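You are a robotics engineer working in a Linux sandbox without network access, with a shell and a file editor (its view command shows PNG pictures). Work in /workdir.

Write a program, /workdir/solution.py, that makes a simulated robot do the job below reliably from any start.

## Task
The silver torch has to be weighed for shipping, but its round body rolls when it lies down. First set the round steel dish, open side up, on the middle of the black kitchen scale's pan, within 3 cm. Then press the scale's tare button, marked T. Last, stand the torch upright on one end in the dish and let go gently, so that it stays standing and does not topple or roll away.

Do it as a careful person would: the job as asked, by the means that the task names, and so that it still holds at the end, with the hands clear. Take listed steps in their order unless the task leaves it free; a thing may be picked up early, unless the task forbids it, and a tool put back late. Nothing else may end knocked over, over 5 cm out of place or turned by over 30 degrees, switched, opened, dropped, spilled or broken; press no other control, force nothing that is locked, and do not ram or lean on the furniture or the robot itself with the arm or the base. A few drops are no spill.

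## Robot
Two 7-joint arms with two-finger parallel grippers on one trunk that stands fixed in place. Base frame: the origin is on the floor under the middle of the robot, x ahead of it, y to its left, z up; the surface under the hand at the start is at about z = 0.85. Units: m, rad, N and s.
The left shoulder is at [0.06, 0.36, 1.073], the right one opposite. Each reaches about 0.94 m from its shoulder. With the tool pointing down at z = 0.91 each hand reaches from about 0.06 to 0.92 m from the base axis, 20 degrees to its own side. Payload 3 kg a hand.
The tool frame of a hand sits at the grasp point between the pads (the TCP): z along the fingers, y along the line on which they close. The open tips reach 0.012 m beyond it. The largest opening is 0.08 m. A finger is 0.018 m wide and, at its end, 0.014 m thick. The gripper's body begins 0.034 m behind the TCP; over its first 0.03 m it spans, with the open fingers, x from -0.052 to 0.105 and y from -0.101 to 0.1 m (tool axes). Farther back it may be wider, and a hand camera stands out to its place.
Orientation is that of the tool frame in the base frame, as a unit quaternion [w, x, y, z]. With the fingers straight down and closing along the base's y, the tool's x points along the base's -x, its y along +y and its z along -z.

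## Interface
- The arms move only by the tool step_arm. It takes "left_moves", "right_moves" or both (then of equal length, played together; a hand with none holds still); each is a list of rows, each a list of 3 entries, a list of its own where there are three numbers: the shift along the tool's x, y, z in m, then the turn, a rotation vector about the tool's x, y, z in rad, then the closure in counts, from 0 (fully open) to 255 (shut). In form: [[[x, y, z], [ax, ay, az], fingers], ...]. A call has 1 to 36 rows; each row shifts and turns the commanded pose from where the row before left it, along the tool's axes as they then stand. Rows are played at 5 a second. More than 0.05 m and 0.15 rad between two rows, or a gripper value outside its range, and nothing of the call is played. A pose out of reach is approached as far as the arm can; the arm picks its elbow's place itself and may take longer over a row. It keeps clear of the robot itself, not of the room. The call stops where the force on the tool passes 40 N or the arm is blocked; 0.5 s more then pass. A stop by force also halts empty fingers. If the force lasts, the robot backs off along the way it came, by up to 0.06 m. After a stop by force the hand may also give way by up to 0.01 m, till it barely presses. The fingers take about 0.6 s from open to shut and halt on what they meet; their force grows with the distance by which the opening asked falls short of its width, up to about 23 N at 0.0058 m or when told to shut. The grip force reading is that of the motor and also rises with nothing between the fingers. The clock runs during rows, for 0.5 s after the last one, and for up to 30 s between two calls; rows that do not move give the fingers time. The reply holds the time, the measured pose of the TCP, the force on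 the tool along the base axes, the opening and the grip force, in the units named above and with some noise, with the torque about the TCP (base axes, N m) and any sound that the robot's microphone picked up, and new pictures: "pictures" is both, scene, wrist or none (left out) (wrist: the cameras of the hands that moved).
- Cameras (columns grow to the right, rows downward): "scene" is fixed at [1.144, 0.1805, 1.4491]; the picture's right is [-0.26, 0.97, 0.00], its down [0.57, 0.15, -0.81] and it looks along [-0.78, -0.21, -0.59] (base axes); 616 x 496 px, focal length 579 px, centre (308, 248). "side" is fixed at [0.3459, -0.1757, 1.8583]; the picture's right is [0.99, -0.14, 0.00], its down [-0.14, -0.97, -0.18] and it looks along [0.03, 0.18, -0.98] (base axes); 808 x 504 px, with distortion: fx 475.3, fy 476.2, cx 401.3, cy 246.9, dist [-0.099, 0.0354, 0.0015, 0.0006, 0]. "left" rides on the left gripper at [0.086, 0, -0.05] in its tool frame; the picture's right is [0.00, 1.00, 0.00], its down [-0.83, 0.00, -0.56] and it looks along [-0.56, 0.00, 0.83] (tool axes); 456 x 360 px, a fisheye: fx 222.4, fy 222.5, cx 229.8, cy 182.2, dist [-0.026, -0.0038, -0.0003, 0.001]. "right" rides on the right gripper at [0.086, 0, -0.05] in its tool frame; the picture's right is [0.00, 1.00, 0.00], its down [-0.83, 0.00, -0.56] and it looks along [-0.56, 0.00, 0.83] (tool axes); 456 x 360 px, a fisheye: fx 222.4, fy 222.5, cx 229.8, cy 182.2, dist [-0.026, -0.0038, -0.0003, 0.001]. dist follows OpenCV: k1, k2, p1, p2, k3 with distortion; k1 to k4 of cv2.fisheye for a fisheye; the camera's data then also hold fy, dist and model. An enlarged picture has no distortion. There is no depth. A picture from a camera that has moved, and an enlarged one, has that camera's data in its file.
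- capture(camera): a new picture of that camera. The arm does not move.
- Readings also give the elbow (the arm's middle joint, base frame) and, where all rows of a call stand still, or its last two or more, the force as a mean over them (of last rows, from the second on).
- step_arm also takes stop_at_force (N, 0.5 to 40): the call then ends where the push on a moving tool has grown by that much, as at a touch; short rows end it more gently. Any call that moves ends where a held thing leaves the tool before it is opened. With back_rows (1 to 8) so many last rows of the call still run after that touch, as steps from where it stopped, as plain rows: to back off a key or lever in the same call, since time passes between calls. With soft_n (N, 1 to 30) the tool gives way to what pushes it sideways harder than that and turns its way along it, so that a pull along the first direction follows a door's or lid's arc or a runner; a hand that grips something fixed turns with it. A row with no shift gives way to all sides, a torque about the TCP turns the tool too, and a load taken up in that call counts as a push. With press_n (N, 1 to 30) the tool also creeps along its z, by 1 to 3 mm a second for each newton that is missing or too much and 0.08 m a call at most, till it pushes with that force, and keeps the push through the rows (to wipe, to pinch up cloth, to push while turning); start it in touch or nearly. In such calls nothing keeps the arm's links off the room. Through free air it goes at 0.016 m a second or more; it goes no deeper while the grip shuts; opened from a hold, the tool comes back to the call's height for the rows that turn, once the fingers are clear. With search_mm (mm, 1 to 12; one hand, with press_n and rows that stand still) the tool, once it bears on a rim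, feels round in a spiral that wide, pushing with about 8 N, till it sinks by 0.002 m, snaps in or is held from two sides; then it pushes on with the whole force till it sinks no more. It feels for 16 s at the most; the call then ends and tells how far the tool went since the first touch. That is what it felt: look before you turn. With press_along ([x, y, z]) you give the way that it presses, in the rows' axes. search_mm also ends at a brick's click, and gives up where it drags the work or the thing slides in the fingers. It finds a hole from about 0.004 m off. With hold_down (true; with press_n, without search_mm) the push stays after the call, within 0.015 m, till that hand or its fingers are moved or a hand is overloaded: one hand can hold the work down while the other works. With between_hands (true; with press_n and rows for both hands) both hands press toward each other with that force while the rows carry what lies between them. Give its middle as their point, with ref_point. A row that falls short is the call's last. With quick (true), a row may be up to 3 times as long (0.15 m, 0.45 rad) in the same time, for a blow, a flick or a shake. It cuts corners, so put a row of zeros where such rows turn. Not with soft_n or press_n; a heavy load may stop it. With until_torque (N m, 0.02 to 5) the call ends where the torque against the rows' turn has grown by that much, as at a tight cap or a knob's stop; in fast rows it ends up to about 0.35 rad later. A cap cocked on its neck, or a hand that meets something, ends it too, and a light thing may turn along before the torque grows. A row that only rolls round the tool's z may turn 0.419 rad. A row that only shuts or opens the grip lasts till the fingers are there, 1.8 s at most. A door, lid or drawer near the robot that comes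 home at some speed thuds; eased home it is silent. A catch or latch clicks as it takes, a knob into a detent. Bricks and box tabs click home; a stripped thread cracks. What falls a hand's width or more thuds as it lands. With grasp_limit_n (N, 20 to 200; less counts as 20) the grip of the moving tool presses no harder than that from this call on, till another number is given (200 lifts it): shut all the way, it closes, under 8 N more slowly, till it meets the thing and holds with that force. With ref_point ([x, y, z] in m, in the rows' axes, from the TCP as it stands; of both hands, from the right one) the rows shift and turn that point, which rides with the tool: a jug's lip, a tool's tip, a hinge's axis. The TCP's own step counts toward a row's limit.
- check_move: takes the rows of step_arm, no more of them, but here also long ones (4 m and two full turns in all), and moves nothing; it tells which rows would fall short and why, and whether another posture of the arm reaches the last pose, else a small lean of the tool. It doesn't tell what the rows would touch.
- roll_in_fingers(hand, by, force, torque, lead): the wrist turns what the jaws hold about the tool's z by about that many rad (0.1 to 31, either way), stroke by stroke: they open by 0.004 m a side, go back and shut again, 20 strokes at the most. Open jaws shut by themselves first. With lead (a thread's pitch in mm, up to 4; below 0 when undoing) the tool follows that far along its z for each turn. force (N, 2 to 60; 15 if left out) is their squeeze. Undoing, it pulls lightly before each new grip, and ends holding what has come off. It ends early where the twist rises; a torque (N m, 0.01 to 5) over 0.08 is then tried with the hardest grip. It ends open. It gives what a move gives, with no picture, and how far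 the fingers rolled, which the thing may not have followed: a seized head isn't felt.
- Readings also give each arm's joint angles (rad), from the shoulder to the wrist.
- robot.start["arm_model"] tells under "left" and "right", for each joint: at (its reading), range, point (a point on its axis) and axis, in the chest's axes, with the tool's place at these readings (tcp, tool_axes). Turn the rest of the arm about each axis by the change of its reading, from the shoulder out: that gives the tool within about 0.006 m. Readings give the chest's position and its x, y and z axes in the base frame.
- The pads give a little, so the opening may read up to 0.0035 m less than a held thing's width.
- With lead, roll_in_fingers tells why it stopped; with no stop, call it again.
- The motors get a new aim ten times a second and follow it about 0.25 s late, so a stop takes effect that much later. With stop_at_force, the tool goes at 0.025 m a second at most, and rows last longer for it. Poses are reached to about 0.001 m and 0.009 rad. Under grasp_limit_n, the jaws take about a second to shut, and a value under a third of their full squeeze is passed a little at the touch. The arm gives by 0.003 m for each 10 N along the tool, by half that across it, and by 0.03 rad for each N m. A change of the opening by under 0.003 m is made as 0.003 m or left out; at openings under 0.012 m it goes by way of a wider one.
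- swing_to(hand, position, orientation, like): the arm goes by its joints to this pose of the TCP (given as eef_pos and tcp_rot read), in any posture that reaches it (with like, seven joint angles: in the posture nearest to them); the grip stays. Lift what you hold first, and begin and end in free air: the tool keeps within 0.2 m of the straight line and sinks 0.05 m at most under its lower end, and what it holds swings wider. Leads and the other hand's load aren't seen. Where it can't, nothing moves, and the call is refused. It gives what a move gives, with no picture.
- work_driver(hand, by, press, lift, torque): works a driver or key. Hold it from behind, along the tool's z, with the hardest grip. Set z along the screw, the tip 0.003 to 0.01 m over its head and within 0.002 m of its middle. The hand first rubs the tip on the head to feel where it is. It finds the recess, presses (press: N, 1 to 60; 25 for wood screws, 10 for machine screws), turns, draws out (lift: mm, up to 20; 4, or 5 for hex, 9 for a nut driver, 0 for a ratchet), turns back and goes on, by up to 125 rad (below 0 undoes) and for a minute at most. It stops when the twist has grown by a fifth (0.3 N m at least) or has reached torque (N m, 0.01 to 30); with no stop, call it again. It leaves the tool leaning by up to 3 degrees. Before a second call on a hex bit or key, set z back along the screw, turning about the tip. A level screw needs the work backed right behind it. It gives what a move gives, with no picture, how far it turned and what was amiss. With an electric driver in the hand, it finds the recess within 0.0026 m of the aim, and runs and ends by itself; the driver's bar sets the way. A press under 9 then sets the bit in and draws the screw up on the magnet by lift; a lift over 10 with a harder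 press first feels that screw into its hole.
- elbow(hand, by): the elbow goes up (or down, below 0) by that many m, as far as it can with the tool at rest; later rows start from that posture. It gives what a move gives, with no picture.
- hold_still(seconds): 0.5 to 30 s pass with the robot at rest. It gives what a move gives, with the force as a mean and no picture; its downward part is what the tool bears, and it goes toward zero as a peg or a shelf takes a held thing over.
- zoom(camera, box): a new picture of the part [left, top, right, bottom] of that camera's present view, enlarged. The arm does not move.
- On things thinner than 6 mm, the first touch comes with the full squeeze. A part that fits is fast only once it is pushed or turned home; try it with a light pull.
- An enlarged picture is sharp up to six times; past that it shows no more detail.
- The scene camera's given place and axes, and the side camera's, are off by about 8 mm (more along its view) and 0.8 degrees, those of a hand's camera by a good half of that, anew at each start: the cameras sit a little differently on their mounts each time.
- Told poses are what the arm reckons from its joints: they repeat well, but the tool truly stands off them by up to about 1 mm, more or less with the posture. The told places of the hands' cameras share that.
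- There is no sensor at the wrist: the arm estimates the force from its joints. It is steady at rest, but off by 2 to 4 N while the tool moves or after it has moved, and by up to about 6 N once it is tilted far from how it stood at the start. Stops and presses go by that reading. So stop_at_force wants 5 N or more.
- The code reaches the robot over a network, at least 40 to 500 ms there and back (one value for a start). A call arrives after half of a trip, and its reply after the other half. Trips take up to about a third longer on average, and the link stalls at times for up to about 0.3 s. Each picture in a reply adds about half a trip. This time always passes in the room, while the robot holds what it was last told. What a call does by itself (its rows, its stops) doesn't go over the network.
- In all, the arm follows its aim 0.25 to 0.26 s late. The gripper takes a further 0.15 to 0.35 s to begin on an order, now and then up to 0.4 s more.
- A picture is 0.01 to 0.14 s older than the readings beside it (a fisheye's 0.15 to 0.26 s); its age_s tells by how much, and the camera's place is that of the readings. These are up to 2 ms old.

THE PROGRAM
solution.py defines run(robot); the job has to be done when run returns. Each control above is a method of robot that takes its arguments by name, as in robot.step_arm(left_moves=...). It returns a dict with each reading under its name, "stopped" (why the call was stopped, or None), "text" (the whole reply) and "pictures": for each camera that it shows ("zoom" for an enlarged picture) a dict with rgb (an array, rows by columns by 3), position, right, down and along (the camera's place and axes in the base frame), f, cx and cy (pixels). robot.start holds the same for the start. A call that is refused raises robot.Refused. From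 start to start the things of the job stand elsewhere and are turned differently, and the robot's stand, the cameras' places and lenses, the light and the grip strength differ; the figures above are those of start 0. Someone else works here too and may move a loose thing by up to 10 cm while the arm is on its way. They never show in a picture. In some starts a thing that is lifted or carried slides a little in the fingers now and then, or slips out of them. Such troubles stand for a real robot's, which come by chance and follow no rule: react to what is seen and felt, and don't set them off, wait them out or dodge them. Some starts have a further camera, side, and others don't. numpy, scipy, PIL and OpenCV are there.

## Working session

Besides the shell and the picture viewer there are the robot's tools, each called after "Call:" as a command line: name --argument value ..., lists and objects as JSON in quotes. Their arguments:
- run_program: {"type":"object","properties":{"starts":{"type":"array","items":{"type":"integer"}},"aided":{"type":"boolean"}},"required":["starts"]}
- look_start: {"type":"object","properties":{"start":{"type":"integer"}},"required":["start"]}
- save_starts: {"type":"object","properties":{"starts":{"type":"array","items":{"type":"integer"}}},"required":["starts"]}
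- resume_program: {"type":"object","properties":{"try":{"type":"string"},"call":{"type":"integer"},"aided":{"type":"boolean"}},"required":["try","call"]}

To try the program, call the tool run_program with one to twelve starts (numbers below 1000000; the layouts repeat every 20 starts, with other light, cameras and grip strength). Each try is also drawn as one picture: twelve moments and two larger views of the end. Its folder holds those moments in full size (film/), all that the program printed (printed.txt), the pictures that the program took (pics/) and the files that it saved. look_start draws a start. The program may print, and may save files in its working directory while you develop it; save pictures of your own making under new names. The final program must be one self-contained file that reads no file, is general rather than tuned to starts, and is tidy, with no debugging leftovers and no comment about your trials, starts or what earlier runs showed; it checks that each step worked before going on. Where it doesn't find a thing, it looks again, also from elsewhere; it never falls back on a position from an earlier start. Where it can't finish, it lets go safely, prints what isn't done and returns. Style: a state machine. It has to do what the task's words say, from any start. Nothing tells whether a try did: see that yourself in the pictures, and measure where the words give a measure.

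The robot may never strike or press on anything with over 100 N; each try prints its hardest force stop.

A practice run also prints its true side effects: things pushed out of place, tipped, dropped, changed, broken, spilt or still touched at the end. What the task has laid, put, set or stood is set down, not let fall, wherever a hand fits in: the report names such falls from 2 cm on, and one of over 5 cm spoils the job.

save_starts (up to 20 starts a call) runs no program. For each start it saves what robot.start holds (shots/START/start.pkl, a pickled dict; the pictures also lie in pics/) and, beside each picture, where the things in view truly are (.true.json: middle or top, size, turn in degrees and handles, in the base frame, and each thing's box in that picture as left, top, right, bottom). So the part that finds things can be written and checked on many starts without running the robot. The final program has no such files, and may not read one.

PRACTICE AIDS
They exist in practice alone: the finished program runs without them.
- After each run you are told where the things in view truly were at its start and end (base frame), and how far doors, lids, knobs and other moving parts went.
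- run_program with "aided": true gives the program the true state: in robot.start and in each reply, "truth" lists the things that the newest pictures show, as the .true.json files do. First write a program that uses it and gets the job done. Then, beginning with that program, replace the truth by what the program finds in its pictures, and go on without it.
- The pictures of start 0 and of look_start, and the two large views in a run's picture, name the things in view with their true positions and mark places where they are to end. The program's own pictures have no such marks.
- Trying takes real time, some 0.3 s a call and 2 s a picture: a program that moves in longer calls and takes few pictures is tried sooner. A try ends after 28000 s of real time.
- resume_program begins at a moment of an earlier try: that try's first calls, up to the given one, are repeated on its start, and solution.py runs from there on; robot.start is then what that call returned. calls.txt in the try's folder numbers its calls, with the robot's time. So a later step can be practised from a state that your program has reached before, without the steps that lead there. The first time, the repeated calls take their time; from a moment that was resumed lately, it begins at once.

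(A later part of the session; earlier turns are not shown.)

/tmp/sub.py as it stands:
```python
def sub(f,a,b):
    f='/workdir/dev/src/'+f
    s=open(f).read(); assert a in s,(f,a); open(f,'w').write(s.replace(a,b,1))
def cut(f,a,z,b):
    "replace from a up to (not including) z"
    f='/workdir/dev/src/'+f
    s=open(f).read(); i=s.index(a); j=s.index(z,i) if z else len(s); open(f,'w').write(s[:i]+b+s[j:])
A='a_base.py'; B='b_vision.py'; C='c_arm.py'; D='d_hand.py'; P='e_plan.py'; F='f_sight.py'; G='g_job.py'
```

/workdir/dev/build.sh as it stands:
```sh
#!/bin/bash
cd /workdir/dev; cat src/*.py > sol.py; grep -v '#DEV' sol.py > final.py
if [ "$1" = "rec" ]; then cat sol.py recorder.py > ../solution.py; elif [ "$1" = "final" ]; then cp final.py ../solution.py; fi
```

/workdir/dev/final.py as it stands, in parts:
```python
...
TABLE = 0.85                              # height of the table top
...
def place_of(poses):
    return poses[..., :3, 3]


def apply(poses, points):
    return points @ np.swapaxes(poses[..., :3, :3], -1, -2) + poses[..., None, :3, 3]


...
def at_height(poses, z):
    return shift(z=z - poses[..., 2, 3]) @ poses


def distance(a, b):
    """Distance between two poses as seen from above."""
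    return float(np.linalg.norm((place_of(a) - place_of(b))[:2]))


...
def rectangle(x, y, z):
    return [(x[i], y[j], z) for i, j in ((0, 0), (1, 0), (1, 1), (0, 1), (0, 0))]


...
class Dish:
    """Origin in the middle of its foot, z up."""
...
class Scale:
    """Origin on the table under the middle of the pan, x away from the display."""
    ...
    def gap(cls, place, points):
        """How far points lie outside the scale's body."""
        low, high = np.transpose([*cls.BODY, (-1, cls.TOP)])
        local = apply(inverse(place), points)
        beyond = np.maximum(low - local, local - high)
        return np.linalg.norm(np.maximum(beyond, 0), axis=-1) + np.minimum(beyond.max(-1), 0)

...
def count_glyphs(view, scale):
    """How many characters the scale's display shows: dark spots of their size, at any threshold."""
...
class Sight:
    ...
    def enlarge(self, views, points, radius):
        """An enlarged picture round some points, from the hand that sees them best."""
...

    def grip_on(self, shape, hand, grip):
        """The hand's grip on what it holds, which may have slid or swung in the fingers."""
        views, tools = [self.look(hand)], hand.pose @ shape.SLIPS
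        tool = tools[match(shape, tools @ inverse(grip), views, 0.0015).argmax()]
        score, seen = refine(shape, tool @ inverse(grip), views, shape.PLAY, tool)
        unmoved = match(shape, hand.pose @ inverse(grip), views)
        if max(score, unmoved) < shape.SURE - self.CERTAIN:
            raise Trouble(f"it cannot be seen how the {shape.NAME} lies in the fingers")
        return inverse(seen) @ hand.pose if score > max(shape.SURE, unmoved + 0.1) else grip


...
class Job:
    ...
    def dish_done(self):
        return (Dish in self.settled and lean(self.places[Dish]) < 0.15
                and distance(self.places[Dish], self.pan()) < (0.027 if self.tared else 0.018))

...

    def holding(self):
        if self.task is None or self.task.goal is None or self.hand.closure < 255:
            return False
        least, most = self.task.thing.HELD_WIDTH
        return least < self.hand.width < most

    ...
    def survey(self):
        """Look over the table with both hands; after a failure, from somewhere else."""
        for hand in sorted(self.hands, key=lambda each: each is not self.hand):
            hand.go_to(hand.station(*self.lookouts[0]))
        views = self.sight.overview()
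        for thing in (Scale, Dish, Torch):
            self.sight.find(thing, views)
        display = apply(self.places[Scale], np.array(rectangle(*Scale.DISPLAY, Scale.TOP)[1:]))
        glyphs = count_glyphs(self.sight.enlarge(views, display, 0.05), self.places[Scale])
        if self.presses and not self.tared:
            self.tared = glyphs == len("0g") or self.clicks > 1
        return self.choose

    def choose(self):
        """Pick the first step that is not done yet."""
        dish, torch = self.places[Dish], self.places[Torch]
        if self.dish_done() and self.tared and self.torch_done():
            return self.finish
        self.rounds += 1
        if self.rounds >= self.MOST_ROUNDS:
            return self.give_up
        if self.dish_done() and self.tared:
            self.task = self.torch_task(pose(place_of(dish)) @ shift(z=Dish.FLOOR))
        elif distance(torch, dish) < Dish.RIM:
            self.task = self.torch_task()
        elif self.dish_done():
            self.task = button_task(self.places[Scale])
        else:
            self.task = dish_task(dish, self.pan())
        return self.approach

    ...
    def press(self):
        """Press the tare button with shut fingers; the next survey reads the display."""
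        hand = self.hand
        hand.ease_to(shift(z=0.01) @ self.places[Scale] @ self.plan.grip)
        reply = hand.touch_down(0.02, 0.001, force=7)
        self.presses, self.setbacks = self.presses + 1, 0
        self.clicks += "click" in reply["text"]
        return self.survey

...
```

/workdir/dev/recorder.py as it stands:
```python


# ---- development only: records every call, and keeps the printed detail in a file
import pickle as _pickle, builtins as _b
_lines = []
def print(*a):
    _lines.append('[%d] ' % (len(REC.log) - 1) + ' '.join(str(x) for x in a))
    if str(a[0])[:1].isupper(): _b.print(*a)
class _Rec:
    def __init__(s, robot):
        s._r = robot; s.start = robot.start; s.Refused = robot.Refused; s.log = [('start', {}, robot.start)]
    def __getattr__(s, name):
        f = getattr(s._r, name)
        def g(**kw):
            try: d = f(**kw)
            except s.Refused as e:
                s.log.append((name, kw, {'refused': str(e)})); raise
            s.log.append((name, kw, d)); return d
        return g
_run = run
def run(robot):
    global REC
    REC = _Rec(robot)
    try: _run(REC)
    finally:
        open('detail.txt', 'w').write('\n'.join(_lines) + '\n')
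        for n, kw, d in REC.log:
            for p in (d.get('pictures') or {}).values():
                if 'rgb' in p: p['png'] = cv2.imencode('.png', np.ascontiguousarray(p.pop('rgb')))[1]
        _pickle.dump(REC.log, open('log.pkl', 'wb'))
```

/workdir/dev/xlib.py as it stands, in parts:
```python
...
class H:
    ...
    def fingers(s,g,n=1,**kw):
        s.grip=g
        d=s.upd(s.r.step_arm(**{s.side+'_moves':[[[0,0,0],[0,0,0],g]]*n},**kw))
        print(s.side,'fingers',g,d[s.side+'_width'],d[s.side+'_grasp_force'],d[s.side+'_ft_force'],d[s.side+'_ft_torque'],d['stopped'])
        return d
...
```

```bash
cd /workdir; cat > /tmp/e43.py <<'E'
from sub import *
sub(G,'''    def holding(self):
''','''    def torch_in_the_way(self):
        """Whether the torch rests in the dish or on the scale."""
        torch = self.places[Torch]
        foot = place_of(at_height(torch, TABLE))
        return (distance(torch, self.places[Dish]) < Dish.RIM
                or Scale.gap(self.places[Scale], foot[None])[0] < 0)

    def holding(self):
''')
sub(G,'''        dish, torch = self.places[Dish], self.places[Torch]
        if self.dish_done() and''','''        dish = self.places[Dish]
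        if self.dish_done() and''')
sub(G,'elif distance(torch, dish) < Dish.RIM:','elif self.torch_in_the_way():')
cut(G,'        display = apply(self.places[Scale]','    def choose(self)','''        if self.presses and not self.tared:
            self.tared = self.sight.display_shows_zero(views) or self.clicks > 1
        return self.choose

''')
sub(F,'''    def grip_on(self''','''    def display_shows_zero(self, views):
        """Whether the display reads "0 g": the weight of any of the things takes more digits."""
        scale = self.places[Scale]
        corners = apply(scale, np.array(rectangle(*Scale.DISPLAY, Scale.TOP)[1:]))
        return count_glyphs(self.enlarge(views, corners, 0.05), scale) == len("0g")

    def grip_on(self''')
sub(G,'''        """Press the tare button with shut fingers; the next survey reads the display."""
''','''        """Press the tare button with shut fingers.

        The next survey reads the display; if it cannot be read, the click of a second press counts.
        """
''')
E
cd /tmp && python /tmp/e43.py; cd /workdir/dev; ./build.sh final; awk 'length>100{print FILENAME":"FNR": "length": "$0}' final.py; grep -n "print(\|DEV\|truth\|open(" ../solution.py; python -c "import sys; sys.path.insert(0,'/workdir'); import solution"; md5sum ../solution.py; wc -l ../solution.py; sed -n '/^class Sight/,/^    def _spots/p;/def _best_fit/,/^class Job/p' ../solution.py
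```

```text
1142:                print(f"Setback in {state.__name__}: {trouble}")
1257:                print(f"The {thing.NAME} is not where it was seen before.")
1334:        print("Done: the dish is on the pan, the scale is tared and the torch stands in the dish.")
1341:            print(f"The hand could not be brought clear: {trouble}")
1345:        print("Not done:", ", ".join(missing) or "the last check that all still stands")
37611a27019d380afefb5c1dcfffcce2  ../solution.py
1349 ../solution.py
class Sight:
    """Takes the pictures, and keeps the map and the places of the things."""
    FLAT = (0.005, 0.005, 0, 0, 0, 0.06)              # spreads for refine()
    FREE = (0.005, 0.005, 0.006, 0.08, 0.08, 0.06)
    CERTAIN = 0.1                                     # so far over SURE, a match ends the search

    def __init__(self, robot, hands):
        self.robot, self.hands = robot, hands
        self.room, self.places = Room(), {}
        for hand in hands:
            self.room.carve(self._wide_view(hand, robot.start["pictures"][hand.side]))

    def _arms(self):
        return np.vstack([hand.balls() for hand in self.hands])

    def _capture(self, camera):
        return self.robot.capture(camera=camera)["pictures"][camera]

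    def _view(self, hand, picture):
        return View(picture, self._arms(), hand.pose @ hand.mount[1] @ inverse(hand.pose))

    def _wide_view(self, hand, picture):
        if hand.width > 0.079:
            hand.mount = best_of([hand.mount, mount_correction(picture, hand.pose)])
        return self._view(hand, picture)

    def look(self, hand):
        return self._wide_view(hand, self._capture(hand.side))

    def overview(self):
        """The views of both hands, by hand. They and the scene camera's also improve the map."""
        views = {hand: self.look(hand) for hand in self.hands}
        for view in views.values():
            self.room.carve(view)
        self.room.carve(View(self._capture("scene"), self._arms()), doubt=0.02)
        return views

    def enlarge(self, views, points, radius):
        """An enlarged picture round some points, from the hand that sees them best."""
        point = points.mean(0)
        ring = point + circle(radius, 0, Dish.ROUND)[0]

        def merit(hand):
            view = views[hand]
            inner, outer = (view.sees(at, view.project(at)).mean() for at in (points, ring))
            return inner ** 3 * outer / np.linalg.norm(point - view.eye)

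        hand = max(views, key=merit)
        view = views[hand]
        half = np.clip(radius * view.camera["f"] / np.linalg.norm(point - view.eye), 25, 150)
        centre = np.clip(view.project(point), half, np.array(view.rgb.shape[1::-1]) - half)
        box = [int(value) for value in (*(centre - half), *(centre + half))]
        return self._view(hand, self.robot.zoom(camera=hand.side, box=box)["pictures"]["zoom"])

    def _spots(self, thing, views, near=None, radius=None):
    def _best_fit(self, thing, views, near, radius):
        """The best match and pose of the thing round a pose: at rest, or else propped up."""
        spots = self._spots(thing, views, near, radius)
        score, place = self._search(thing, views, spots, thing.RESTING, self.FLAT)[0]
        if score < thing.SURE + self.CERTAIN and thing.PROPPED is not None:
            fits = [refine(thing, start, views, self.FREE) for start in (place, near)]
            fits += self._search(thing, views, spots, thing.PROPPED, self.FREE, 2)
            fits = [fit for fit in fits if is_propped(thing, fit[1])]
            better = [fit for fit in fits if fit[0] > max(score, thing.SURE) + 0.07]
            score, place = best_of([(score, place), *better])
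        return score, spun_like(thing, place, near)

    def _accept(self, thing, fits):
        score, place = best_of(fits)
        if score < thing.SURE:
            raise Trouble(f"the {thing.NAME} was not found")
        self.places[thing] = place

    def _candidates(self, thing, views):
        """Where the thing was last, and then the likeliest places on the whole table."""
        if thing in self.places:
            yield self.places[thing]
        spots = self._spots(thing, views)
        for _, place in self._search(thing, views, spots, thing.RESTING, self.FLAT, 6, (3, 0.06)):
            yield place

    def find(self, thing, views):
        """Search the table, and judge each candidate in an enlarged picture. views: by hand."""
        fits = []
        for place in self._candidates(thing, list(views.values())):
            enlarged = self.enlarge(views, apply(place, thing.BALLS[:, :3]), 0.14)
            fits.append(self._best_fit(thing, [enlarged], place, 0.06))
            if fits[-1][0] > thing.SURE + self.CERTAIN:
                break
        first_sight = thing not in self.places
        self._accept(thing, fits)
        if first_sight:
            self.room.exempt(placed(self.places[thing], thing.BALLS))

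    def track(self, thing, hand, radius):
        """See from close by where exactly the thing is now."""
        before = self.places[thing]

        def fits_in(view):
            fits = (self._best_fit(thing, [view], before, radius),
                    refine(thing, before, [view], self.FLAT))
            return [(score + self.CERTAIN * near_to(place, before, 0.012, 0.1), place)
                    for score, place in fits]

        view = self.look(hand)
        fits = fits_in(view)
        if best_of(fits)[0] < thing.SURE + self.CERTAIN:
            fits += fits_in(self.enlarge({hand: view}, place_of(before)[None], 0.09))
        self._accept(thing, fits)

    def display_shows_zero(self, views):
        """Whether the display reads "0 g": the weight of any of the things takes more digits."""
        scale = self.places[Scale]
        corners = apply(scale, np.array(rectangle(*Scale.DISPLAY, Scale.TOP)[1:]))
        return count_glyphs(self.enlarge(views, corners, 0.05), scale) == len("0g")

    def grip_on(self, shape, hand, grip):
        """The hand's grip on what it holds, which may have slid or swung in the fingers."""
        views, tools = [self.look(hand)], hand.pose @ shape.SLIPS
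        tool = tools[match(shape, tools @ inverse(grip), views, 0.0015).argmax()]
        score, seen = refine(shape, tool @ inverse(grip), views, shape.PLAY, tool)
        unmoved = match(shape, hand.pose @ inverse(grip), views)
        if max(score, unmoved) < shape.SURE - self.CERTAIN:
            raise Trouble(f"it cannot be seen how the {shape.NAME} lies in the fingers")
        return inverse(seen) @ hand.pose if score > max(shape.SURE, unmoved + 0.1) else grip


# ---------------------------------------------------------------------------- the job

class Job:
```

Call:
run_program --starts '[180,281,382,483,584,685,786,887,988,1089]' --aided false

```text
start 180: the program ran to its end; ended at 168 s after 87 calls; force stops 0; side effects: none; picture: runs/019_start180/film.png
truly, at the start (base frame, m): steel parts dish middle [0.385, 0.198, 0.871], turned 73.0 degrees; kitchen scale pan top [0.678, 0.181, 0.868], turned -87.0 degrees; kitchen scale tare button middle [0.577, 0.12, 0.869], slid to -0.0 (shut 0.0, open 0.002); torch middle [0.412, -0.292, 0.872], turned 64.0 degrees; parts dish top [0.385, 0.198, 0.864], turned 73.0 degrees; lid middle [0.59, -0.41, 1.06], turned -70.0 degrees; ink pad middle [0.64, -0.09, 0.858], turned -94.0 degrees; index card middle [0.58, -0.27, 0.851], turned -85.0 degrees; pencil middle [0.823, -0.067, 0.927], turned -90.0 degrees; water bottle middle [0.59, -0.41, 0.956], turned -70.0 degrees; pencil middle [0.837, -0.067, 0.927], turned -90.0 degrees; pen pot middle [0.83, -0.05, 0.899], turned -90.0 degrees; rubber stamp middle [0.58, 0.01, 0.889], turned -82.0 degrees; leaflet tray middle [0.85, -0.3, 0.882], turned -92.0 degrees; price list booklet middle [0.87, -0.305, 0.856], turned -94.0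 degrees; pen middle [0.64, 0.32, 0.855], turned -10.0 degrees
truly, at the end (base frame, m): steel parts dish middle [0.676, 0.177, 0.889], turned 77.0 degrees; kitchen scale pan top [0.678, 0.181, 0.868], turned -87.0 degrees; kitchen scale tare button middle [0.577, 0.12, 0.869], slid to -0.0 (shut 0.0, open 0.002); torch middle [0.667, 0.177, 0.964], turned -11.0 degrees; parts dish top [0.676, 0.177, 0.882], turned 77.0 degrees; lid middle [0.59, -0.41, 1.06], turned -70.0 degrees; water bottle middle [0.59, -0.41, 0.956], turned -70.0 degrees; index card middle [0.58, -0.27, 0.851], turned -85.0 degrees; pen middle [0.64, 0.32, 0.855], turned -10.0 degrees; kitchen scale middle [0.66, 0.18, 0.859], turned -87.0 degrees; ink pad middle [0.64, -0.09, 0.858], turned -94.0 degrees; rubber stamp middle [0.58, 0.01, 0.889], turned -82.0 degrees
truly, parts that move: kitchen scale tare button slides from 0 (shut) to 2 (open) mm: -0 at the start, -0 to 1.5 on the way, -0 at the end; right cupboard left door turns from 0 (shut) to 100 (open) degrees: 0 at the start, 0 to 0 on the way, 0 at the end; grey laptop right key slides from 0 (shut) to 2 (open) mm: -0 at the start, -0 to -0 on the way, -0 at the end; grey laptop end key slides from 0 (shut) to 2 (open) mm: -0 at the start, -0 to -0 on the way, -0 at the end; grey laptop pgdn key slides from 0 (shut) to 2 (open) mm: -0 at the start, -0 to -0 on the way, -0 at the end; right cupboard right door turns from 0 (shut) to 100 (open) degrees: 0 at the start, 0 to 0 on the way, 0 at the end; grey laptop pgup key slides from 0 (shut) to 2 (open) mm: -0 at the start, -0 to -0 on the way, -0 at the end; grey laptop down key slides from 0 (shut) to 2 (open) mm: -0 at the start, -0 to -0 on the way, -0 at the end
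Done: the dish is on the pan, the scale is tared and the torch stands in the dish.

start 281: the program ran to its end; ended at 225 s after 129 calls; force stops 0; side effects: none; picture: runs/019_start281/film.png
truly, at the start (base frame, m): steel parts dish middle [0.408, 0.068, 0.871], turned 135.0 degrees; kitchen scale pan top [0.678, 0.181, 0.868], turned -87.0 degrees; kitchen scale tare button middle [0.577, 0.12, 0.869], slid to -0.0 (shut 0.0, open 0.002); torch middle [0.411, -0.248, 0.872], turned -174.0 degrees; parts dish top [0.408, 0.068, 0.864], turned 135.0 degrees; pen middle [0.64, 0.32, 0.855], turned -10.0 degrees; grey laptop right key middle [0.675, 0.473, 0.873], slid to -0.0 (shut 0.0, open 0.002); grey laptop end key middle [0.693, 0.473, 0.873], slid to -0.0 (shut 0.0, open 0.002); grey laptop down key middle [0.675, 0.491, 0.873], slid to -0.0 (shut 0.0, open 0.002); lid middle [0.59, -0.41, 1.06], turned -70.0 degrees; grey laptop pgdn key middle [0.71, 0.473, 0.873], slid to -0.0 (shut 0.0, open 0.002); kitchen scale middle [0.66, 0.18, 0.859], turned -87.0 degrees; grey laptop up key middle [0.674, 0.509, 0.873], slid to -0.0 (shut 0.0, open 0.002); grey laptop shift key middle [0.692, 0.507, 0.873], slid to -0.0 (shut 0.0, open 0.002); grey laptop pgup key middle [0.728, 0.473, 0.873], slid to -0.0 (shut 0.0, open 0.002); rubber stamp middle [0.58, 0.01, 0.889], turned -82.0 degrees
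truly, at the end (base frame, m): steel parts dish middle [0.682, 0.173, 0.889], turned 174.0 degrees; kitchen scale pan top [0.678, 0.181, 0.868], turned -87.0 degrees; kitchen scale tare button middle [0.577, 0.12, 0.869], slid to -0.0 (shut 0.0, open 0.002); torch middle [0.679, 0.166, 0.964], turned -18.0 degrees; parts dish top [0.682, 0.173, 0.882], turned 174.0 degrees; lid middle [0.59, -0.41, 1.06], turned -70.0 degrees; water bottle middle [0.59, -0.41, 0.956], turned -70.0 degrees; index card middle [0.58, -0.27, 0.851], turned -85.0 degrees; pen middle [0.64, 0.32, 0.855], turned -10.0 degrees; kitchen scale middle [0.66, 0.18, 0.859], turned -87.0 degrees; ink pad middle [0.64, -0.09, 0.858], turned -94.0 degrees; rubber stamp middle [0.58, 0.01, 0.889], turned -82.0 degrees
truly, parts that move: kitchen scale tare button slides from 0 (shut) to 2 (open) mm: -0 at the start, -0 to 1.4 on the way, -0 at the end; grey laptop right key slides from 0 (shut) to 2 (open) mm: -0 at the start, -0 to -0 on the way, -0 at the end; grey laptop end key slides from 0 (shut) to 2 (open) mm: -0 at the start, -0 to -0 on the way, -0 at the end; grey laptop down key slides from 0 (shut) to 2 (open) mm: -0 at the start, -0 to -0 on the way, -0 at the end; grey laptop pgdn key slides from 0 (shut) to 2 (open) mm: -0 at the start, -0 to -0 on the way, -0 at the end; grey laptop up key slides from 0 (shut) to 2 (open) mm: -0 at the start, -0 to -0 on the way, -0 at the end; grey laptop shift key slides from 0 (shut) to 2 (open) mm: -0 at the start, -0 to -0 on the way, -0 at the end; grey laptop pgup key slides from 0 (shut) to 2 (open) mm: -0 at the start, -0 to -0 on the way, -0 at the end
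The dish is not where it was seen before.
The dish is not where it was seen before.
Done: the dish is on the pan, the scale is tared and the torch stands in the dish.

start 382: the program ran to its end; ended at 180 s after 88 calls; force stops 0; side effects: none; picture: runs/019_start382/film.png
truly, at the start (base frame, m): steel parts dish middle [0.442, 0.217, 0.871], turned 60.0 degrees; kitchen scale pan top [0.728, 0.131, 0.868], turned -87.0 degrees; kitchen scale tare button middle [0.627, 0.071, 0.869], slid to -0.0 (shut 0.0, open 0.002); torch middle [0.461, -0.023, 0.872], turned 176.0 degrees; parts dish top [0.442, 0.217, 0.864], turned 60.0 degrees; rubber stamp middle [0.63, -0.04, 0.889], turned -82.0 degrees; ink pad middle [0.69, -0.14, 0.858], turned -94.0 degrees; pen middle [0.69, 0.27, 0.855], turned -10.0 degrees; demo flyer middle [0.485, 0.52, 0.85], its own corners [[0.4, 0.423, 0.85], [0.548, 0.408, 0.85], [0.57, 0.617, 0.85], [0.422, 0.632, 0.85]], 100% lying open; index card middle [0.63, -0.32, 0.851], turned -85.0 degrees; grey laptop right key middle [0.725, 0.423, 0.873], slid to -0.0 (shut 0.0, open 0.002); grey laptop down key middle [0.725, 0.441, 0.873], slid to -0.0 (shut 0.0, open 0.002); lid middle [0.64, -0.46, 1.06], turned -70.0 degrees; grey laptop up key middle [0.724, 0.459, 0.873], slid to -0.0 (shut 0.0, open 0.002); grey laptop end key middle [0.742, 0.423, 0.873], slid to -0.0 (shut 0.0, open 0.002); grey laptop left key middle [0.724, 0.477, 0.873], slid to -0.0 (shut 0.0, open 0.002)
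truly, at the end (base frame, m): steel parts dish middle [0.732, 0.129, 0.889], turned 37.0 degrees; kitchen scale pan top [0.728, 0.131, 0.868], turned -87.0 degrees; kitchen scale tare button middle [0.627, 0.071, 0.869], slid to -0.0 (shut 0.0, open 0.002); torch middle [0.728, 0.134, 0.964], turned -18.0 degrees; parts dish top [0.732, 0.129, 0.882], turned 37.0 degrees; lid middle [0.64, -0.46, 1.06], turned -70.0 degrees; water bottle middle [0.64, -0.46, 0.956], turned -70.0 degrees; index card middle [0.63, -0.32, 0.851], turned -85.0 degrees; pen middle [0.69, 0.27, 0.855], turned -10.0 degrees; rubber stamp middle [0.63, -0.04, 0.889], turned -82.0 degrees; demo flyer middle [0.485, 0.52, 0.85], its own corners [[0.4, 0.423, 0.85], [0.548, 0.408, 0.85], [0.57, 0.617, 0.85], [0.422, 0.632, 0.85]], 100% lying open; ink pad middle [0.69, -0.14, 0.858], turned -94.0 degrees
truly, parts that move: kitchen scale tare button slides from 0 (shut) to 2 (open) mm: -0 at the start, -0 to 1.6 on the way, -0 at the end; grey laptop right key slides from 0 (shut) to 2 (open) mm: -0 at the start, -0 to -0 on the way, -0 at the end; grey laptop down key slides from 0 (shut) to 2 (open) mm: -0 at the start, -0 to -0 on the way, -0 at the end; grey laptop up key slides from 0 (shut) to 2 (open) mm: -0 at the start, -0 to -0 on the way, -0 at the end; grey laptop end key slides from 0 (shut) to 2 (open) mm: -0 at the start, -0 to -0 on the way, -0 at the end; grey laptop left key slides from 0 (shut) to 2 (open) mm: -0 at the start, -0 to -0 on the way, -0 at the end; grey laptop pgdn key slides from 0 (shut) to 2 (open) mm: -0 at the start, -0 to -0 on the way, -0 at the end; right cupboard left door turns from 0 (shut) to 100 (open) degrees: 0 at the start, 0 to 0 on the way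, 0 at the end
Done: the dish is on the pan, the scale is tared and the torch stands in the dish.

start 483: the program ran to its end; ended at 232 s after 141 calls; force stops 0; side effects: none; picture: runs/019_start483/film.png
truly, at the start (base frame, m): steel parts dish middle [0.4, 0.069, 0.871], turned -140.0 degrees; kitchen scale pan top [0.678, 0.131, 0.868], turned -87.0 degrees; kitchen scale tare button middle [0.577, 0.07, 0.869], slid to -0.0 (shut 0.0, open 0.002); torch middle [0.445, -0.109, 0.872], turned 173.0 degrees; parts dish top [0.4, 0.069, 0.864], turned -140.0 degrees; grey laptop right key middle [0.675, 0.423, 0.873], slid to -0.0 (shut 0.0, open 0.002); grey laptop down key middle [0.675, 0.441, 0.873], slid to -0.0 (shut 0.0, open 0.002); grey laptop end key middle [0.693, 0.423, 0.873], slid to -0.0 (shut 0.0, open 0.002); grey laptop up key middle [0.674, 0.459, 0.873], slid to -0.0 (shut 0.0, open 0.002); pen middle [0.64, 0.27, 0.855], turned -10.0 degrees; grey laptop pgdn key middle [0.71, 0.423, 0.873], slid to -0.0 (shut 0.0, open 0.002); grey laptop shift key middle [0.692, 0.457, 0.873], slid to -0.0 (shut 0.0, open 0.002); grey laptop left key middle [0.674, 0.476, 0.873], slid to -0.0 (shut 0.0, open 0.002); grey laptop enter key middle [0.71, 0.452, 0.873], slid to -0.0 (shut 0.0, open 0.002); grey laptop pgup key middle [0.728, 0.423, 0.873], slid to -0.0 (shut 0.0, open 0.002); grey laptop ctrl key middle [0.674, 0.494, 0.873], slid to -0.0 (shut 0.0, open 0.002)
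truly, at the end (base frame, m): steel parts dish middle [0.679, 0.13, 0.889], turned -86.0 degrees; kitchen scale pan top [0.678, 0.131, 0.868], turned -87.0 degrees; kitchen scale tare button middle [0.577, 0.07, 0.869], slid to -0.0 (shut 0.0, open 0.002); torch middle [0.672, 0.134, 0.964], turned -42.0 degrees; parts dish top [0.679, 0.13, 0.882], turned -86.0 degrees; lid middle [0.59, -0.46, 1.06], turned -70.0 degrees; water bottle middle [0.59, -0.46, 0.956], turned -70.0 degrees; index card middle [0.58, -0.32, 0.851], turned -85.0 degrees; pen middle [0.64, 0.27, 0.855], turned -10.0 degrees; ink pad middle [0.64, -0.14, 0.858], turned -94.0 degrees; rubber stamp middle [0.58, -0.04, 0.889], turned -82.0 degrees; demo flyer middle [0.435, 0.52, 0.85], its own corners [[0.351, 0.423, 0.85], [0.498, 0.408, 0.85], [0.52, 0.617, 0.85], [0.373, 0.632, 0.85]], 100% lying open; kitchen scale middle [0.66, 0.13, 0.859], turned -87.0 degrees
truly, parts that move: kitchen scale tare button slides from 0 (shut) to 2 (open) mm: -0 at the start, -0 to 1.6 on the way, -0 at the end; grey laptop right key slides from 0 (shut) to 2 (open) mm: -0 at the start, -0 to -0 on the way, -0 at the end; grey laptop down key slides from 0 (shut) to 2 (open) mm: -0 at the start, -0 to -0 on the way, -0 at the end; grey laptop end key slides from 0 (shut) to 2 (open) mm: -0 at the start, -0 to -0 on the way, -0 at the end; grey laptop up key slides from 0 (shut) to 2 (open) mm: -0 at the start, -0 to -0 on the way, -0 at the end; grey laptop pgdn key slides from 0 (shut) to 2 (open) mm: -0 at the start, -0 to -0 on the way, -0 at the end; grey laptop shift key slides from 0 (shut) to 2 (open) mm: -0 at the start, -0 to -0 on the way, -0 at the end; grey laptop left key slides from 0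 (shut) to 2 (open) mm: -0 at the start, -0 to -0 on the way, -0 at the end
Setback in align: the load has slipped out of the fingers
Done: the dish is on the pan, the scale is tared and the torch stands in the dish.

start 584: the program ran to its end; ended at 288 s after 139 calls; force stops 0; side effects: none; picture: runs/019_start584/film.png
truly, at the start (base frame, m): steel parts dish middle [0.457, 0.1, 0.871], turned -131.0 degrees; kitchen scale pan top [0.728, 0.181, 0.868], turned -87.0 degrees; kitchen scale tare button middle [0.627, 0.12, 0.869], slid to -0.0 (shut 0.0, open 0.002); torch middle [0.483, -0.161, 0.872], turned -2.0 degrees; parts dish top [0.457, 0.1, 0.864], turned -131.0 degrees; lid middle [0.64, -0.41, 1.06], turned -70.0 degrees; water bottle middle [0.64, -0.41, 0.956], turned -70.0 degrees; index card middle [0.63, -0.27, 0.851], turned -85.0 degrees; ink pad middle [0.69, -0.09, 0.858], turned -94.0 degrees; rubber stamp middle [0.63, 0.01, 0.889], turned -82.0 degrees; pencil middle [0.873, -0.067, 0.927], turned -90.0 degrees; pen middle [0.69, 0.32, 0.855], turned -10.0 degrees; pencil middle [0.887, -0.067, 0.927], turned -90.0 degrees; kitchen scale middle [0.71, 0.18, 0.859], turned -87.0 degrees; pen pot middle [0.88, -0.05, 0.899], turned -90.0 degrees; leaflet tray middle [0.9, -0.3, 0.882], turned -92.0 degrees
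truly, at the end (base frame, m): steel parts dish middle [0.732, 0.184, 0.889], turned -100.0 degrees; kitchen scale pan top [0.728, 0.181, 0.868], turned -87.0 degrees; kitchen scale tare button middle [0.627, 0.12, 0.869], slid to -0.0 (shut 0.0, open 0.002); torch middle [0.725, 0.187, 0.964], turned -6.0 degrees; parts dish top [0.732, 0.184, 0.882], turned -100.0 degrees; lid middle [0.64, -0.41, 1.06], turned -70.0 degrees; water bottle middle [0.64, -0.41, 0.956], turned -70.0 degrees; index card middle [0.63, -0.27, 0.851], turned -85.0 degrees; pen middle [0.69, 0.32, 0.855], turned -10.0 degrees; kitchen scale middle [0.71, 0.18, 0.859], turned -87.0 degrees; rubber stamp middle [0.63, 0.01, 0.889], turned -82.0 degrees; ink pad middle [0.69, -0.09, 0.858], turned -94.0 degrees
truly, parts that move: kitchen scale tare button slides from 0 (shut) to 2 (open) mm: -0 at the start, -0 to 1.5 on the way, -0 at the end; grey laptop right key slides from 0 (shut) to 2 (open) mm: -0 at the start, -0 to -0 on the way, -0 at the end; grey laptop end key slides from 0 (shut) to 2 (open) mm: -0 at the start, -0 to -0 on the way, -0 at the end; grey laptop down key slides from 0 (shut) to 2 (open) mm: -0 at the start, -0 to -0 on the way, -0 at the end; grey laptop pgdn key slides from 0 (shut) to 2 (open) mm: -0 at the start, -0 to -0 on the way, -0 at the end; grey laptop pgup key slides from 0 (shut) to 2 (open) mm: -0 at the start, -0 to -0 on the way, -0 at the end; grey laptop home key slides from 0 (shut) to 2 (open) mm: -0 at the start, -0 to -0 on the way, -0 at the end; grey laptop delete key slides from 0 (shut) to 2 (open) mm: -0 at the start, -0 to -0 on the way, -0 at the end
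Setback in set_down: the torch does not come to stand
Done: the dish is on the pan, the scale is tared and the torch stands in the dish.

start 685: the program ran to its end; ended at 206 s after 124 calls; force stops 0; side effects: none; picture: runs/019_start685/film.png
truly, at the start (base frame, m): steel parts dish middle [0.418, 0.325, 0.871], turned -55.0 degrees; kitchen scale pan top [0.678, 0.181, 0.868], turned -87.0 degrees; kitchen scale tare button middle [0.577, 0.12, 0.869], slid to -0.0 (shut 0.0, open 0.002); torch middle [0.401, -0.07, 0.872], turned -22.0 degrees; parts dish top [0.418, 0.325, 0.864], turned -55.0 degrees; rubber stamp middle [0.58, 0.01, 0.889], turned -82.0 degrees; demo flyer middle [0.435, 0.57, 0.85], its own corners [[0.351, 0.473, 0.85], [0.498, 0.458, 0.85], [0.52, 0.667, 0.85], [0.373, 0.682, 0.85]], 100% lying open; ink pad middle [0.64, -0.09, 0.858], turned -94.0 degrees; pencil middle [0.823, -0.067, 0.927], turned -90.0 degrees; pencil middle [0.837, -0.067, 0.927], turned -90.0 degrees; kitchen scale middle [0.66, 0.18, 0.859], turned -87.0 degrees; pen middle [0.64, 0.32, 0.855], turned -10.0 degrees; pen pot middle [0.83, -0.05, 0.899], turned -90.0 degrees; grey laptop right key middle [0.675, 0.473, 0.873], slid to -0.0 (shut 0.0, open 0.002); grey laptop down key middle [0.675, 0.491, 0.873], slid to -0.0 (shut 0.0, open 0.002); grey laptop up key middle [0.674, 0.509, 0.873], slid to -0.0 (shut 0.0, open 0.002)
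truly, at the end (base frame, m): steel parts dish middle [0.679, 0.182, 0.889], turned -93.0 degrees; kitchen scale pan top [0.678, 0.181, 0.868], turned -87.0 degrees; kitchen scale tare button middle [0.577, 0.12, 0.869], slid to -0.0 (shut 0.0, open 0.002); torch middle [0.673, 0.184, 0.964], turned -53.0 degrees; parts dish top [0.679, 0.182, 0.882], turned -93.0 degrees; lid middle [0.59, -0.41, 1.06], turned -70.0 degrees; water bottle middle [0.59, -0.41, 0.956], turned -70.0 degrees; index card middle [0.58, -0.27, 0.851], turned -85.0 degrees; pen middle [0.64, 0.32, 0.855], turned -10.0 degrees; kitchen scale middle [0.66, 0.18, 0.859], turned -87.0 degrees; ink pad middle [0.64, -0.09, 0.858], turned -94.0 degrees; rubber stamp middle [0.58, 0.01, 0.889], turned -82.0 degrees
truly, parts that move: kitchen scale tare button slides from 0 (shut) to 2 (open) mm: -0 at the start, -0 to 1.4 on the way, -0 at the end; grey laptop right key slides from 0 (shut) to 2 (open) mm: -0 at the start, -0 to -0 on the way, -0 at the end; grey laptop down key slides from 0 (shut) to 2 (open) mm: -0 at the start, -0 to -0 on the way, -0 at the end; grey laptop up key slides from 0 (shut) to 2 (open) mm: -0 at the start, -0 to -0 on the way, -0 at the end; grey laptop end key slides from 0 (shut) to 2 (open) mm: -0 at the start, -0 to -0 on the way, -0 at the end; grey laptop pgdn key slides from 0 (shut) to 2 (open) mm: -0 at the start, -0 to -0 on the way, -0 at the end; grey laptop shift key slides from 0 (shut) to 2 (open) mm: -0 at the start, -0 to -0 on the way, -0 at the end; right cupboard left door turns from 0 (shut) to 100 (open) degrees: 0 at the start, 0 to 0 on the way, 0 at the end
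Setback in carry: the load has slipped out of the fingers
The torch is not where it was seen before.
Done: the dish is on the pan, the scale is tared and the torch stands in the dish.

start 786: the program ran to its end; ended at 152 s after 94 calls; force stops 0; side effects: none; picture: runs/019_start786/film.png
truly, at the start (base frame, m): steel parts dish middle [0.434, 0.144, 0.871], turned -105.0 degrees; kitchen scale pan top [0.728, 0.131, 0.868], turned -87.0 degrees; kitchen scale tare button middle [0.627, 0.07, 0.869], slid to -0.0 (shut 0.0, open 0.002); torch middle [0.48, -0.302, 0.872], turned 135.0 degrees; parts dish top [0.434, 0.144, 0.864], turned -105.0 degrees; rubber stamp middle [0.63, -0.04, 0.889], turned -82.0 degrees; ink pad middle [0.69, -0.14, 0.858], turned -94.0 degrees; pen middle [0.69, 0.27, 0.855], turned -10.0 degrees; demo flyer middle [0.485, 0.52, 0.85], its own corners [[0.401, 0.423, 0.85], [0.548, 0.408, 0.85], [0.57, 0.617, 0.85], [0.423, 0.632, 0.85]], 100% lying open; index card middle [0.63, -0.32, 0.851], turned -85.0 degrees; grey laptop right key middle [0.725, 0.423, 0.873], slid to -0.0 (shut 0.0, open 0.002); lid middle [0.64, -0.46, 1.06], turned -70.0 degrees; grey laptop down key middle [0.725, 0.441, 0.873], slid to -0.0 (shut 0.0, open 0.002); grey laptop end key middle [0.743, 0.423, 0.873], slid to -0.0 (shut 0.0, open 0.002); kitchen scale middle [0.71, 0.13, 0.859], turned -87.0 degrees; grey laptop up key middle [0.724, 0.459, 0.873], slid to -0.0 (shut 0.0, open 0.002)
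truly, at the end (base frame, m): steel parts dish middle [0.729, 0.127, 0.889], turned -140.0 degrees; kitchen scale pan top [0.728, 0.131, 0.868], turned -87.0 degrees; kitchen scale tare button middle [0.627, 0.07, 0.869], slid to -0.0 (shut 0.0, open 0.002); torch middle [0.728, 0.119, 0.964], turned -23.0 degrees; parts dish top [0.729, 0.127, 0.882], turned -140.0 degrees; lid middle [0.64, -0.46, 1.06], turned -70.0 degrees; water bottle middle [0.64, -0.46, 0.956], turned -70.0 degrees; index card middle [0.63, -0.32, 0.851], turned -85.0 degrees; pen middle [0.69, 0.27, 0.855], turned -10.0 degrees; demo flyer middle [0.485, 0.52, 0.85], its own corners [[0.401, 0.423, 0.85], [0.548, 0.408, 0.85], [0.57, 0.617, 0.85], [0.423, 0.632, 0.85]], 100% lying open; rubber stamp middle [0.63, -0.04, 0.889], turned -82.0 degrees; ink pad middle [0.69, -0.14, 0.858], turned -94.0 degrees
truly, parts that move: kitchen scale tare button slides from 0 (shut) to 2 (open) mm: -0 at the start, -0 to 1.5 on the way, -0 at the end; grey laptop right key slides from 0 (shut) to 2 (open) mm: -0 at the start, -0 to -0 on the way, -0 at the end; grey laptop down key slides from 0 (shut) to 2 (open) mm: -0 at the start, -0 to -0 on the way, -0 at the end; grey laptop end key slides from 0 (shut) to 2 (open) mm: -0 at the start, -0 to -0 on the way, -0 at the end; grey laptop up key slides from 0 (shut) to 2 (open) mm: -0 at the start, -0 to -0 on the way, -0 at the end; right cupboard left door turns from 0 (shut) to 100 (open) degrees: 0 at the start, 0 to 0 on the way, 0 at the end; grey laptop pgdn key slides from 0 (shut) to 2 (open) mm: -0 at the start, -0 to -0 on the way, -0 at the end; right cupboard right door turns from 0 (shut) to 100 (open) degrees: 0 at the start, 0 to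 0 on the way, 0 at the end
Done: the dish is on the pan, the scale is tared and the torch stands in the dish.

start 887: the program ran to its end; ended at 246 s after 148 calls; force stops 0; side effects: none; picture: runs/019_start887/film.png
truly, at the start (base frame, m): steel parts dish middle [0.359, 0.132, 0.871], turned 89.0 degrees; kitchen scale pan top [0.628, 0.131, 0.868], turned -87.0 degrees; kitchen scale tare button middle [0.527, 0.07, 0.869], slid to -0.0 (shut 0.0, open 0.002); torch middle [0.342, -0.072, 0.872], turned -79.0 degrees; parts dish top [0.359, 0.132, 0.864], turned 89.0 degrees; ink pad middle [0.59, -0.14, 0.858], turned -94.0 degrees; rubber stamp middle [0.53, -0.04, 0.889], turned -82.0 degrees; lid middle [0.54, -0.46, 1.06], turned -70.0 degrees; index card middle [0.53, -0.32, 0.851], turned -85.0 degrees; pencil middle [0.773, -0.117, 0.927], turned -90.0 degrees; pen middle [0.59, 0.27, 0.855], turned -10.0 degrees; pencil middle [0.787, -0.117, 0.927], turned -90.0 degrees; water bottle middle [0.54, -0.46, 0.956], turned -70.0 degrees; grey laptop right key middle [0.625, 0.423, 0.873], slid to -0.0 (shut 0.0, open 0.002); demo flyer middle [0.385, 0.52, 0.85], its own corners [[0.301, 0.423, 0.85], [0.448, 0.408, 0.85], [0.47, 0.617, 0.85], [0.323, 0.632, 0.85]], 100% lying open; pen pot middle [0.78, -0.1, 0.899], turned -90.0 degrees
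truly, at the end (base frame, m): steel parts dish middle [0.622, 0.124, 0.889], turned 76.0 degrees; kitchen scale pan top [0.628, 0.131, 0.868], turned -87.0 degrees; kitchen scale tare button middle [0.527, 0.07, 0.869], slid to -0.0 (shut 0.0, open 0.002); torch middle [0.61, 0.123, 0.964], turned -16.0 degrees; parts dish top [0.622, 0.124, 0.882], turned 76.0 degrees; lid middle [0.54, -0.46, 1.06], turned -70.0 degrees; rubber stamp middle [0.53, -0.04, 0.889], turned -82.0 degrees; ink pad middle [0.59, -0.14, 0.858], turned -94.0 degrees; kitchen scale middle [0.61, 0.13, 0.859], turned -87.0 degrees; pen middle [0.59, 0.27, 0.855], turned -10.0 degrees; index card middle [0.53, -0.32, 0.851], turned -85.0 degrees; pencil middle [0.773, -0.117, 0.927], turned -90.0 degrees; pencil middle [0.787, -0.117, 0.927], turned -90.0 degrees; water bottle middle [0.54, -0.46, 0.956], turned -70.0 degrees; pen pot middle [0.78, -0.1, 0.899], turned -90.0 degrees; grey laptop right key middle [0.625, 0.423, 0.873], slid to -0.0 (shut 0.0, open 0.002)
truly, parts that move: kitchen scale tare button slides from 0 (shut) to 2 (open) mm: -0 at the start, -0 to 1.4 on the way, -0 at the end; grey laptop right key slides from 0 (shut) to 2 (open) mm: -0 at the start, -0 to -0 on the way, -0 at the end; grey laptop down key slides from 0 (shut) to 2 (open) mm: -0 at the start, -0 to -0 on the way, -0 at the end; grey laptop end key slides from 0 (shut) to 2 (open) mm: -0 at the start, -0 to -0 on the way, -0 at the end; grey laptop up key slides from 0 (shut) to 2 (open) mm: -0 at the start, -0 to -0 on the way, -0 at the end; grey laptop left key slides from 0 (shut) to 2 (open) mm: -0 at the start, -0 to -0 on the way, -0 at the end; grey laptop shift key slides from 0 (shut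) to 2 (open) mm: -0 at the start, -0 to -0 on the way, -0 at the end; grey laptop ctrl key slides from 0 (shut) to 2 (open) mm: -0 at the start, -0 to -0 on the way, -0 at the end
Setback in carry: the load has slipped out of the fingers
Setback in survey: the torch was not found
Done: the dish is on the pan, the scale is tared and the torch stands in the dish.

start 988: the program ran to its end; ended at 150 s after 88 calls; force stops 0; side effects: none; picture: runs/019_start988/film.png
truly, at the start (base frame, m): steel parts dish middle [0.485, 0.277, 0.871], turned 96.0 degrees; kitchen scale pan top [0.728, 0.131, 0.868], turned -87.0 degrees; kitchen scale tare button middle [0.627, 0.07, 0.869], slid to -0.0 (shut 0.0, open 0.002); torch middle [0.464, 0.007, 0.872], turned -160.0 degrees; parts dish top [0.485, 0.277, 0.864], turned 96.0 degrees; demo flyer middle [0.485, 0.52, 0.85], its own corners [[0.401, 0.423, 0.85], [0.548, 0.408, 0.85], [0.57, 0.617, 0.85], [0.423, 0.632, 0.85]], 100% lying open; pen middle [0.69, 0.27, 0.855], turned -10.0 degrees; grey laptop right key middle [0.725, 0.423, 0.873], slid to -0.0 (shut 0.0, open 0.002); rubber stamp middle [0.63, -0.04, 0.889], turned -82.0 degrees; grey laptop down key middle [0.725, 0.441, 0.873], slid to -0.0 (shut 0.0, open 0.002); grey laptop up key middle [0.724, 0.459, 0.873], slid to -0.0 (shut 0.0, open 0.002); ink pad middle [0.69, -0.14, 0.858], turned -94.0 degrees; grey laptop end key middle [0.743, 0.423, 0.873], slid to -0.0 (shut 0.0, open 0.002); grey laptop left key middle [0.724, 0.476, 0.873], slid to -0.0 (shut 0.0, open 0.002); grey laptop shift key middle [0.742, 0.457, 0.873], slid to -0.0 (shut 0.0, open 0.002); grey laptop ctrl key middle [0.724, 0.494, 0.873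], slid to -0.0 (shut 0.0, open 0.002)
truly, at the end (base frame, m): steel parts dish middle [0.731, 0.132, 0.889], turned 102.0 degrees; kitchen scale pan top [0.728, 0.131, 0.868], turned -87.0 degrees; kitchen scale tare button middle [0.627, 0.07, 0.869], slid to -0.0 (shut 0.0, open 0.002); torch middle [0.731, 0.126, 0.964], turned 46.0 degrees; parts dish top [0.731, 0.132, 0.882], turned 102.0 degrees; lid middle [0.64, -0.46, 1.06], turned -70.0 degrees; water bottle middle [0.64, -0.46, 0.956], turned -70.0 degrees; index card middle [0.63, -0.32, 0.851], turned -85.0 degrees; pen middle [0.69, 0.27, 0.855], turned -10.0 degrees; demo flyer middle [0.485, 0.52, 0.85], its own corners [[0.401, 0.423, 0.85], [0.548, 0.408, 0.85], [0.57, 0.617, 0.85], [0.423, 0.632, 0.85]], 100% lying open; rubber stamp middle [0.63, -0.04, 0.889], turned -82.0 degrees; ink pad middle [0.69, -0.14, 0.858], turned -94.0 degrees
truly, parts that move: kitchen scale tare button slides from 0 (shut) to 2 (open) mm: -0 at the start, -0 to 1.4 on the way, -0 at the end; grey laptop right key slides from 0 (shut) to 2 (open) mm: -0 at the start, -0 to -0 on the way, -0 at the end; grey laptop down key slides from 0 (shut) to 2 (open) mm: -0 at the start, -0 to -0 on the way, -0 at the end; grey laptop up key slides from 0 (shut) to 2 (open) mm: -0 at the start, -0 to -0 on the way, -0 at the end; grey laptop end key slides from 0 (shut) to 2 (open) mm: -0 at the start, -0 to -0 on the way, -0 at the end; grey laptop left key slides from 0 (shut) to 2 (open) mm: -0 at the start, -0 to -0 on the way, -0 at the end; grey laptop shift key slides from 0 (shut) to 2 (open) mm: -0 at the start, -0 to -0 on the way, -0 at the end; grey laptop ctrl key slides from 0 (shut) to 2 (open) mm: -0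 at the start, -0 to -0 on the way, -0 at the end
Done: the dish is on the pan, the scale is tared and the torch stands in the dish.

start 1089: the program ran to its end; ended at 176 s after 88 calls; force stops 0; side effects: none; picture: runs/019_start1089/film.png
truly, at the start (base frame, m): steel parts dish middle [0.411, 0.05, 0.871], turned -173.0 degrees; kitchen scale pan top [0.678, 0.131, 0.868], turned -87.0 degrees; kitchen scale tare button middle [0.577, 0.07, 0.869], slid to -0.0 (shut 0.0, open 0.002); torch middle [0.407, -0.14, 0.872], turned 46.0 degrees; parts dish top [0.411, 0.05, 0.864], turned -173.0 degrees; lid middle [0.59, -0.46, 1.06], turned -70.0 degrees; index card middle [0.58, -0.32, 0.851], turned -85.0 degrees; ink pad middle [0.64, -0.14, 0.858], turned -94.0 degrees; water bottle middle [0.59, -0.46, 0.956], turned -70.0 degrees; pencil middle [0.823, -0.117, 0.927], turned -90.0 degrees; pen middle [0.64, 0.27, 0.855], turned -10.0 degrees; pencil middle [0.837, -0.117, 0.927], turned -90.0 degrees; rubber stamp middle [0.58, -0.04, 0.889], turned -82.0 degrees; pen pot middle [0.83, -0.1, 0.899], turned -90.0 degrees; kitchen scale middle [0.66, 0.13, 0.859], turned -87.0 degrees; leaflet tray middle [0.85, -0.35, 0.882], turned -92.0 degrees
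truly, at the end (base frame, m): steel parts dish middle [0.682, 0.129, 0.889], turned -129.0 degrees; kitchen scale pan top [0.678, 0.131, 0.868], turned -87.0 degrees; kitchen scale tare button middle [0.577, 0.07, 0.869], slid to -0.0 (shut 0.0, open 0.002); torch middle [0.67, 0.131, 0.964], turned -18.0 degrees; parts dish top [0.682, 0.129, 0.882], turned -129.0 degrees; lid middle [0.59, -0.46, 1.06], turned -70.0 degrees; water bottle middle [0.59, -0.46, 0.956], turned -70.0 degrees; index card middle [0.58, -0.32, 0.851], turned -85.0 degrees; pen middle [0.64, 0.27, 0.855], turned -10.0 degrees; ink pad middle [0.64, -0.14, 0.858], turned -94.0 degrees; rubber stamp middle [0.58, -0.04, 0.889], turned -82.0 degrees; demo flyer middle [0.435, 0.52, 0.85], its own corners [[0.351, 0.423, 0.85], [0.498, 0.408, 0.85], [0.52, 0.617, 0.85], [0.373, 0.632, 0.85]], 100% lying open; kitchen scale middle [0.66, 0.13, 0.859], turned -87.0 degrees; grey laptop right key middle [0.675, 0.423, 0.873], slid to -0.0 (shut 0.0, open 0.002); grey laptop down key middle [0.675, 0.441, 0.873], slid to -0.0 (shut 0.0, open 0.002)
truly, parts that move: kitchen scale tare button slides from 0 (shut) to 2 (open) mm: -0 at the start, -0 to 1.5 on the way, -0 at the end; grey laptop right key slides from 0 (shut) to 2 (open) mm: -0 at the start, -0 to -0 on the way, -0 at the end; grey laptop down key slides from 0 (shut) to 2 (open) mm: -0 at the start, -0 to -0 on the way, -0 at the end; grey laptop end key slides from 0 (shut) to 2 (open) mm: -0 at the start, -0 to -0 on the way, -0 at the end; grey laptop pgdn key slides from 0 (shut) to 2 (open) mm: -0 at the start, -0 to -0 on the way, -0 at the end; grey laptop pgup key slides from 0 (shut) to 2 (open) mm: -0 at the start, -0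 to -0 on the way, -0 at the end; grey laptop home key slides from 0 (shut) to 2 (open) mm: -0 at the start, -0 to -0 on the way, -0 at the end; grey laptop delete key slides from 0 (shut) to 2 (open) mm: -0 at the start, -0 to -0 on the way, -0 at the end
Done: the dish is on the pan, the scale is tared and the torch stands in the dish.
```

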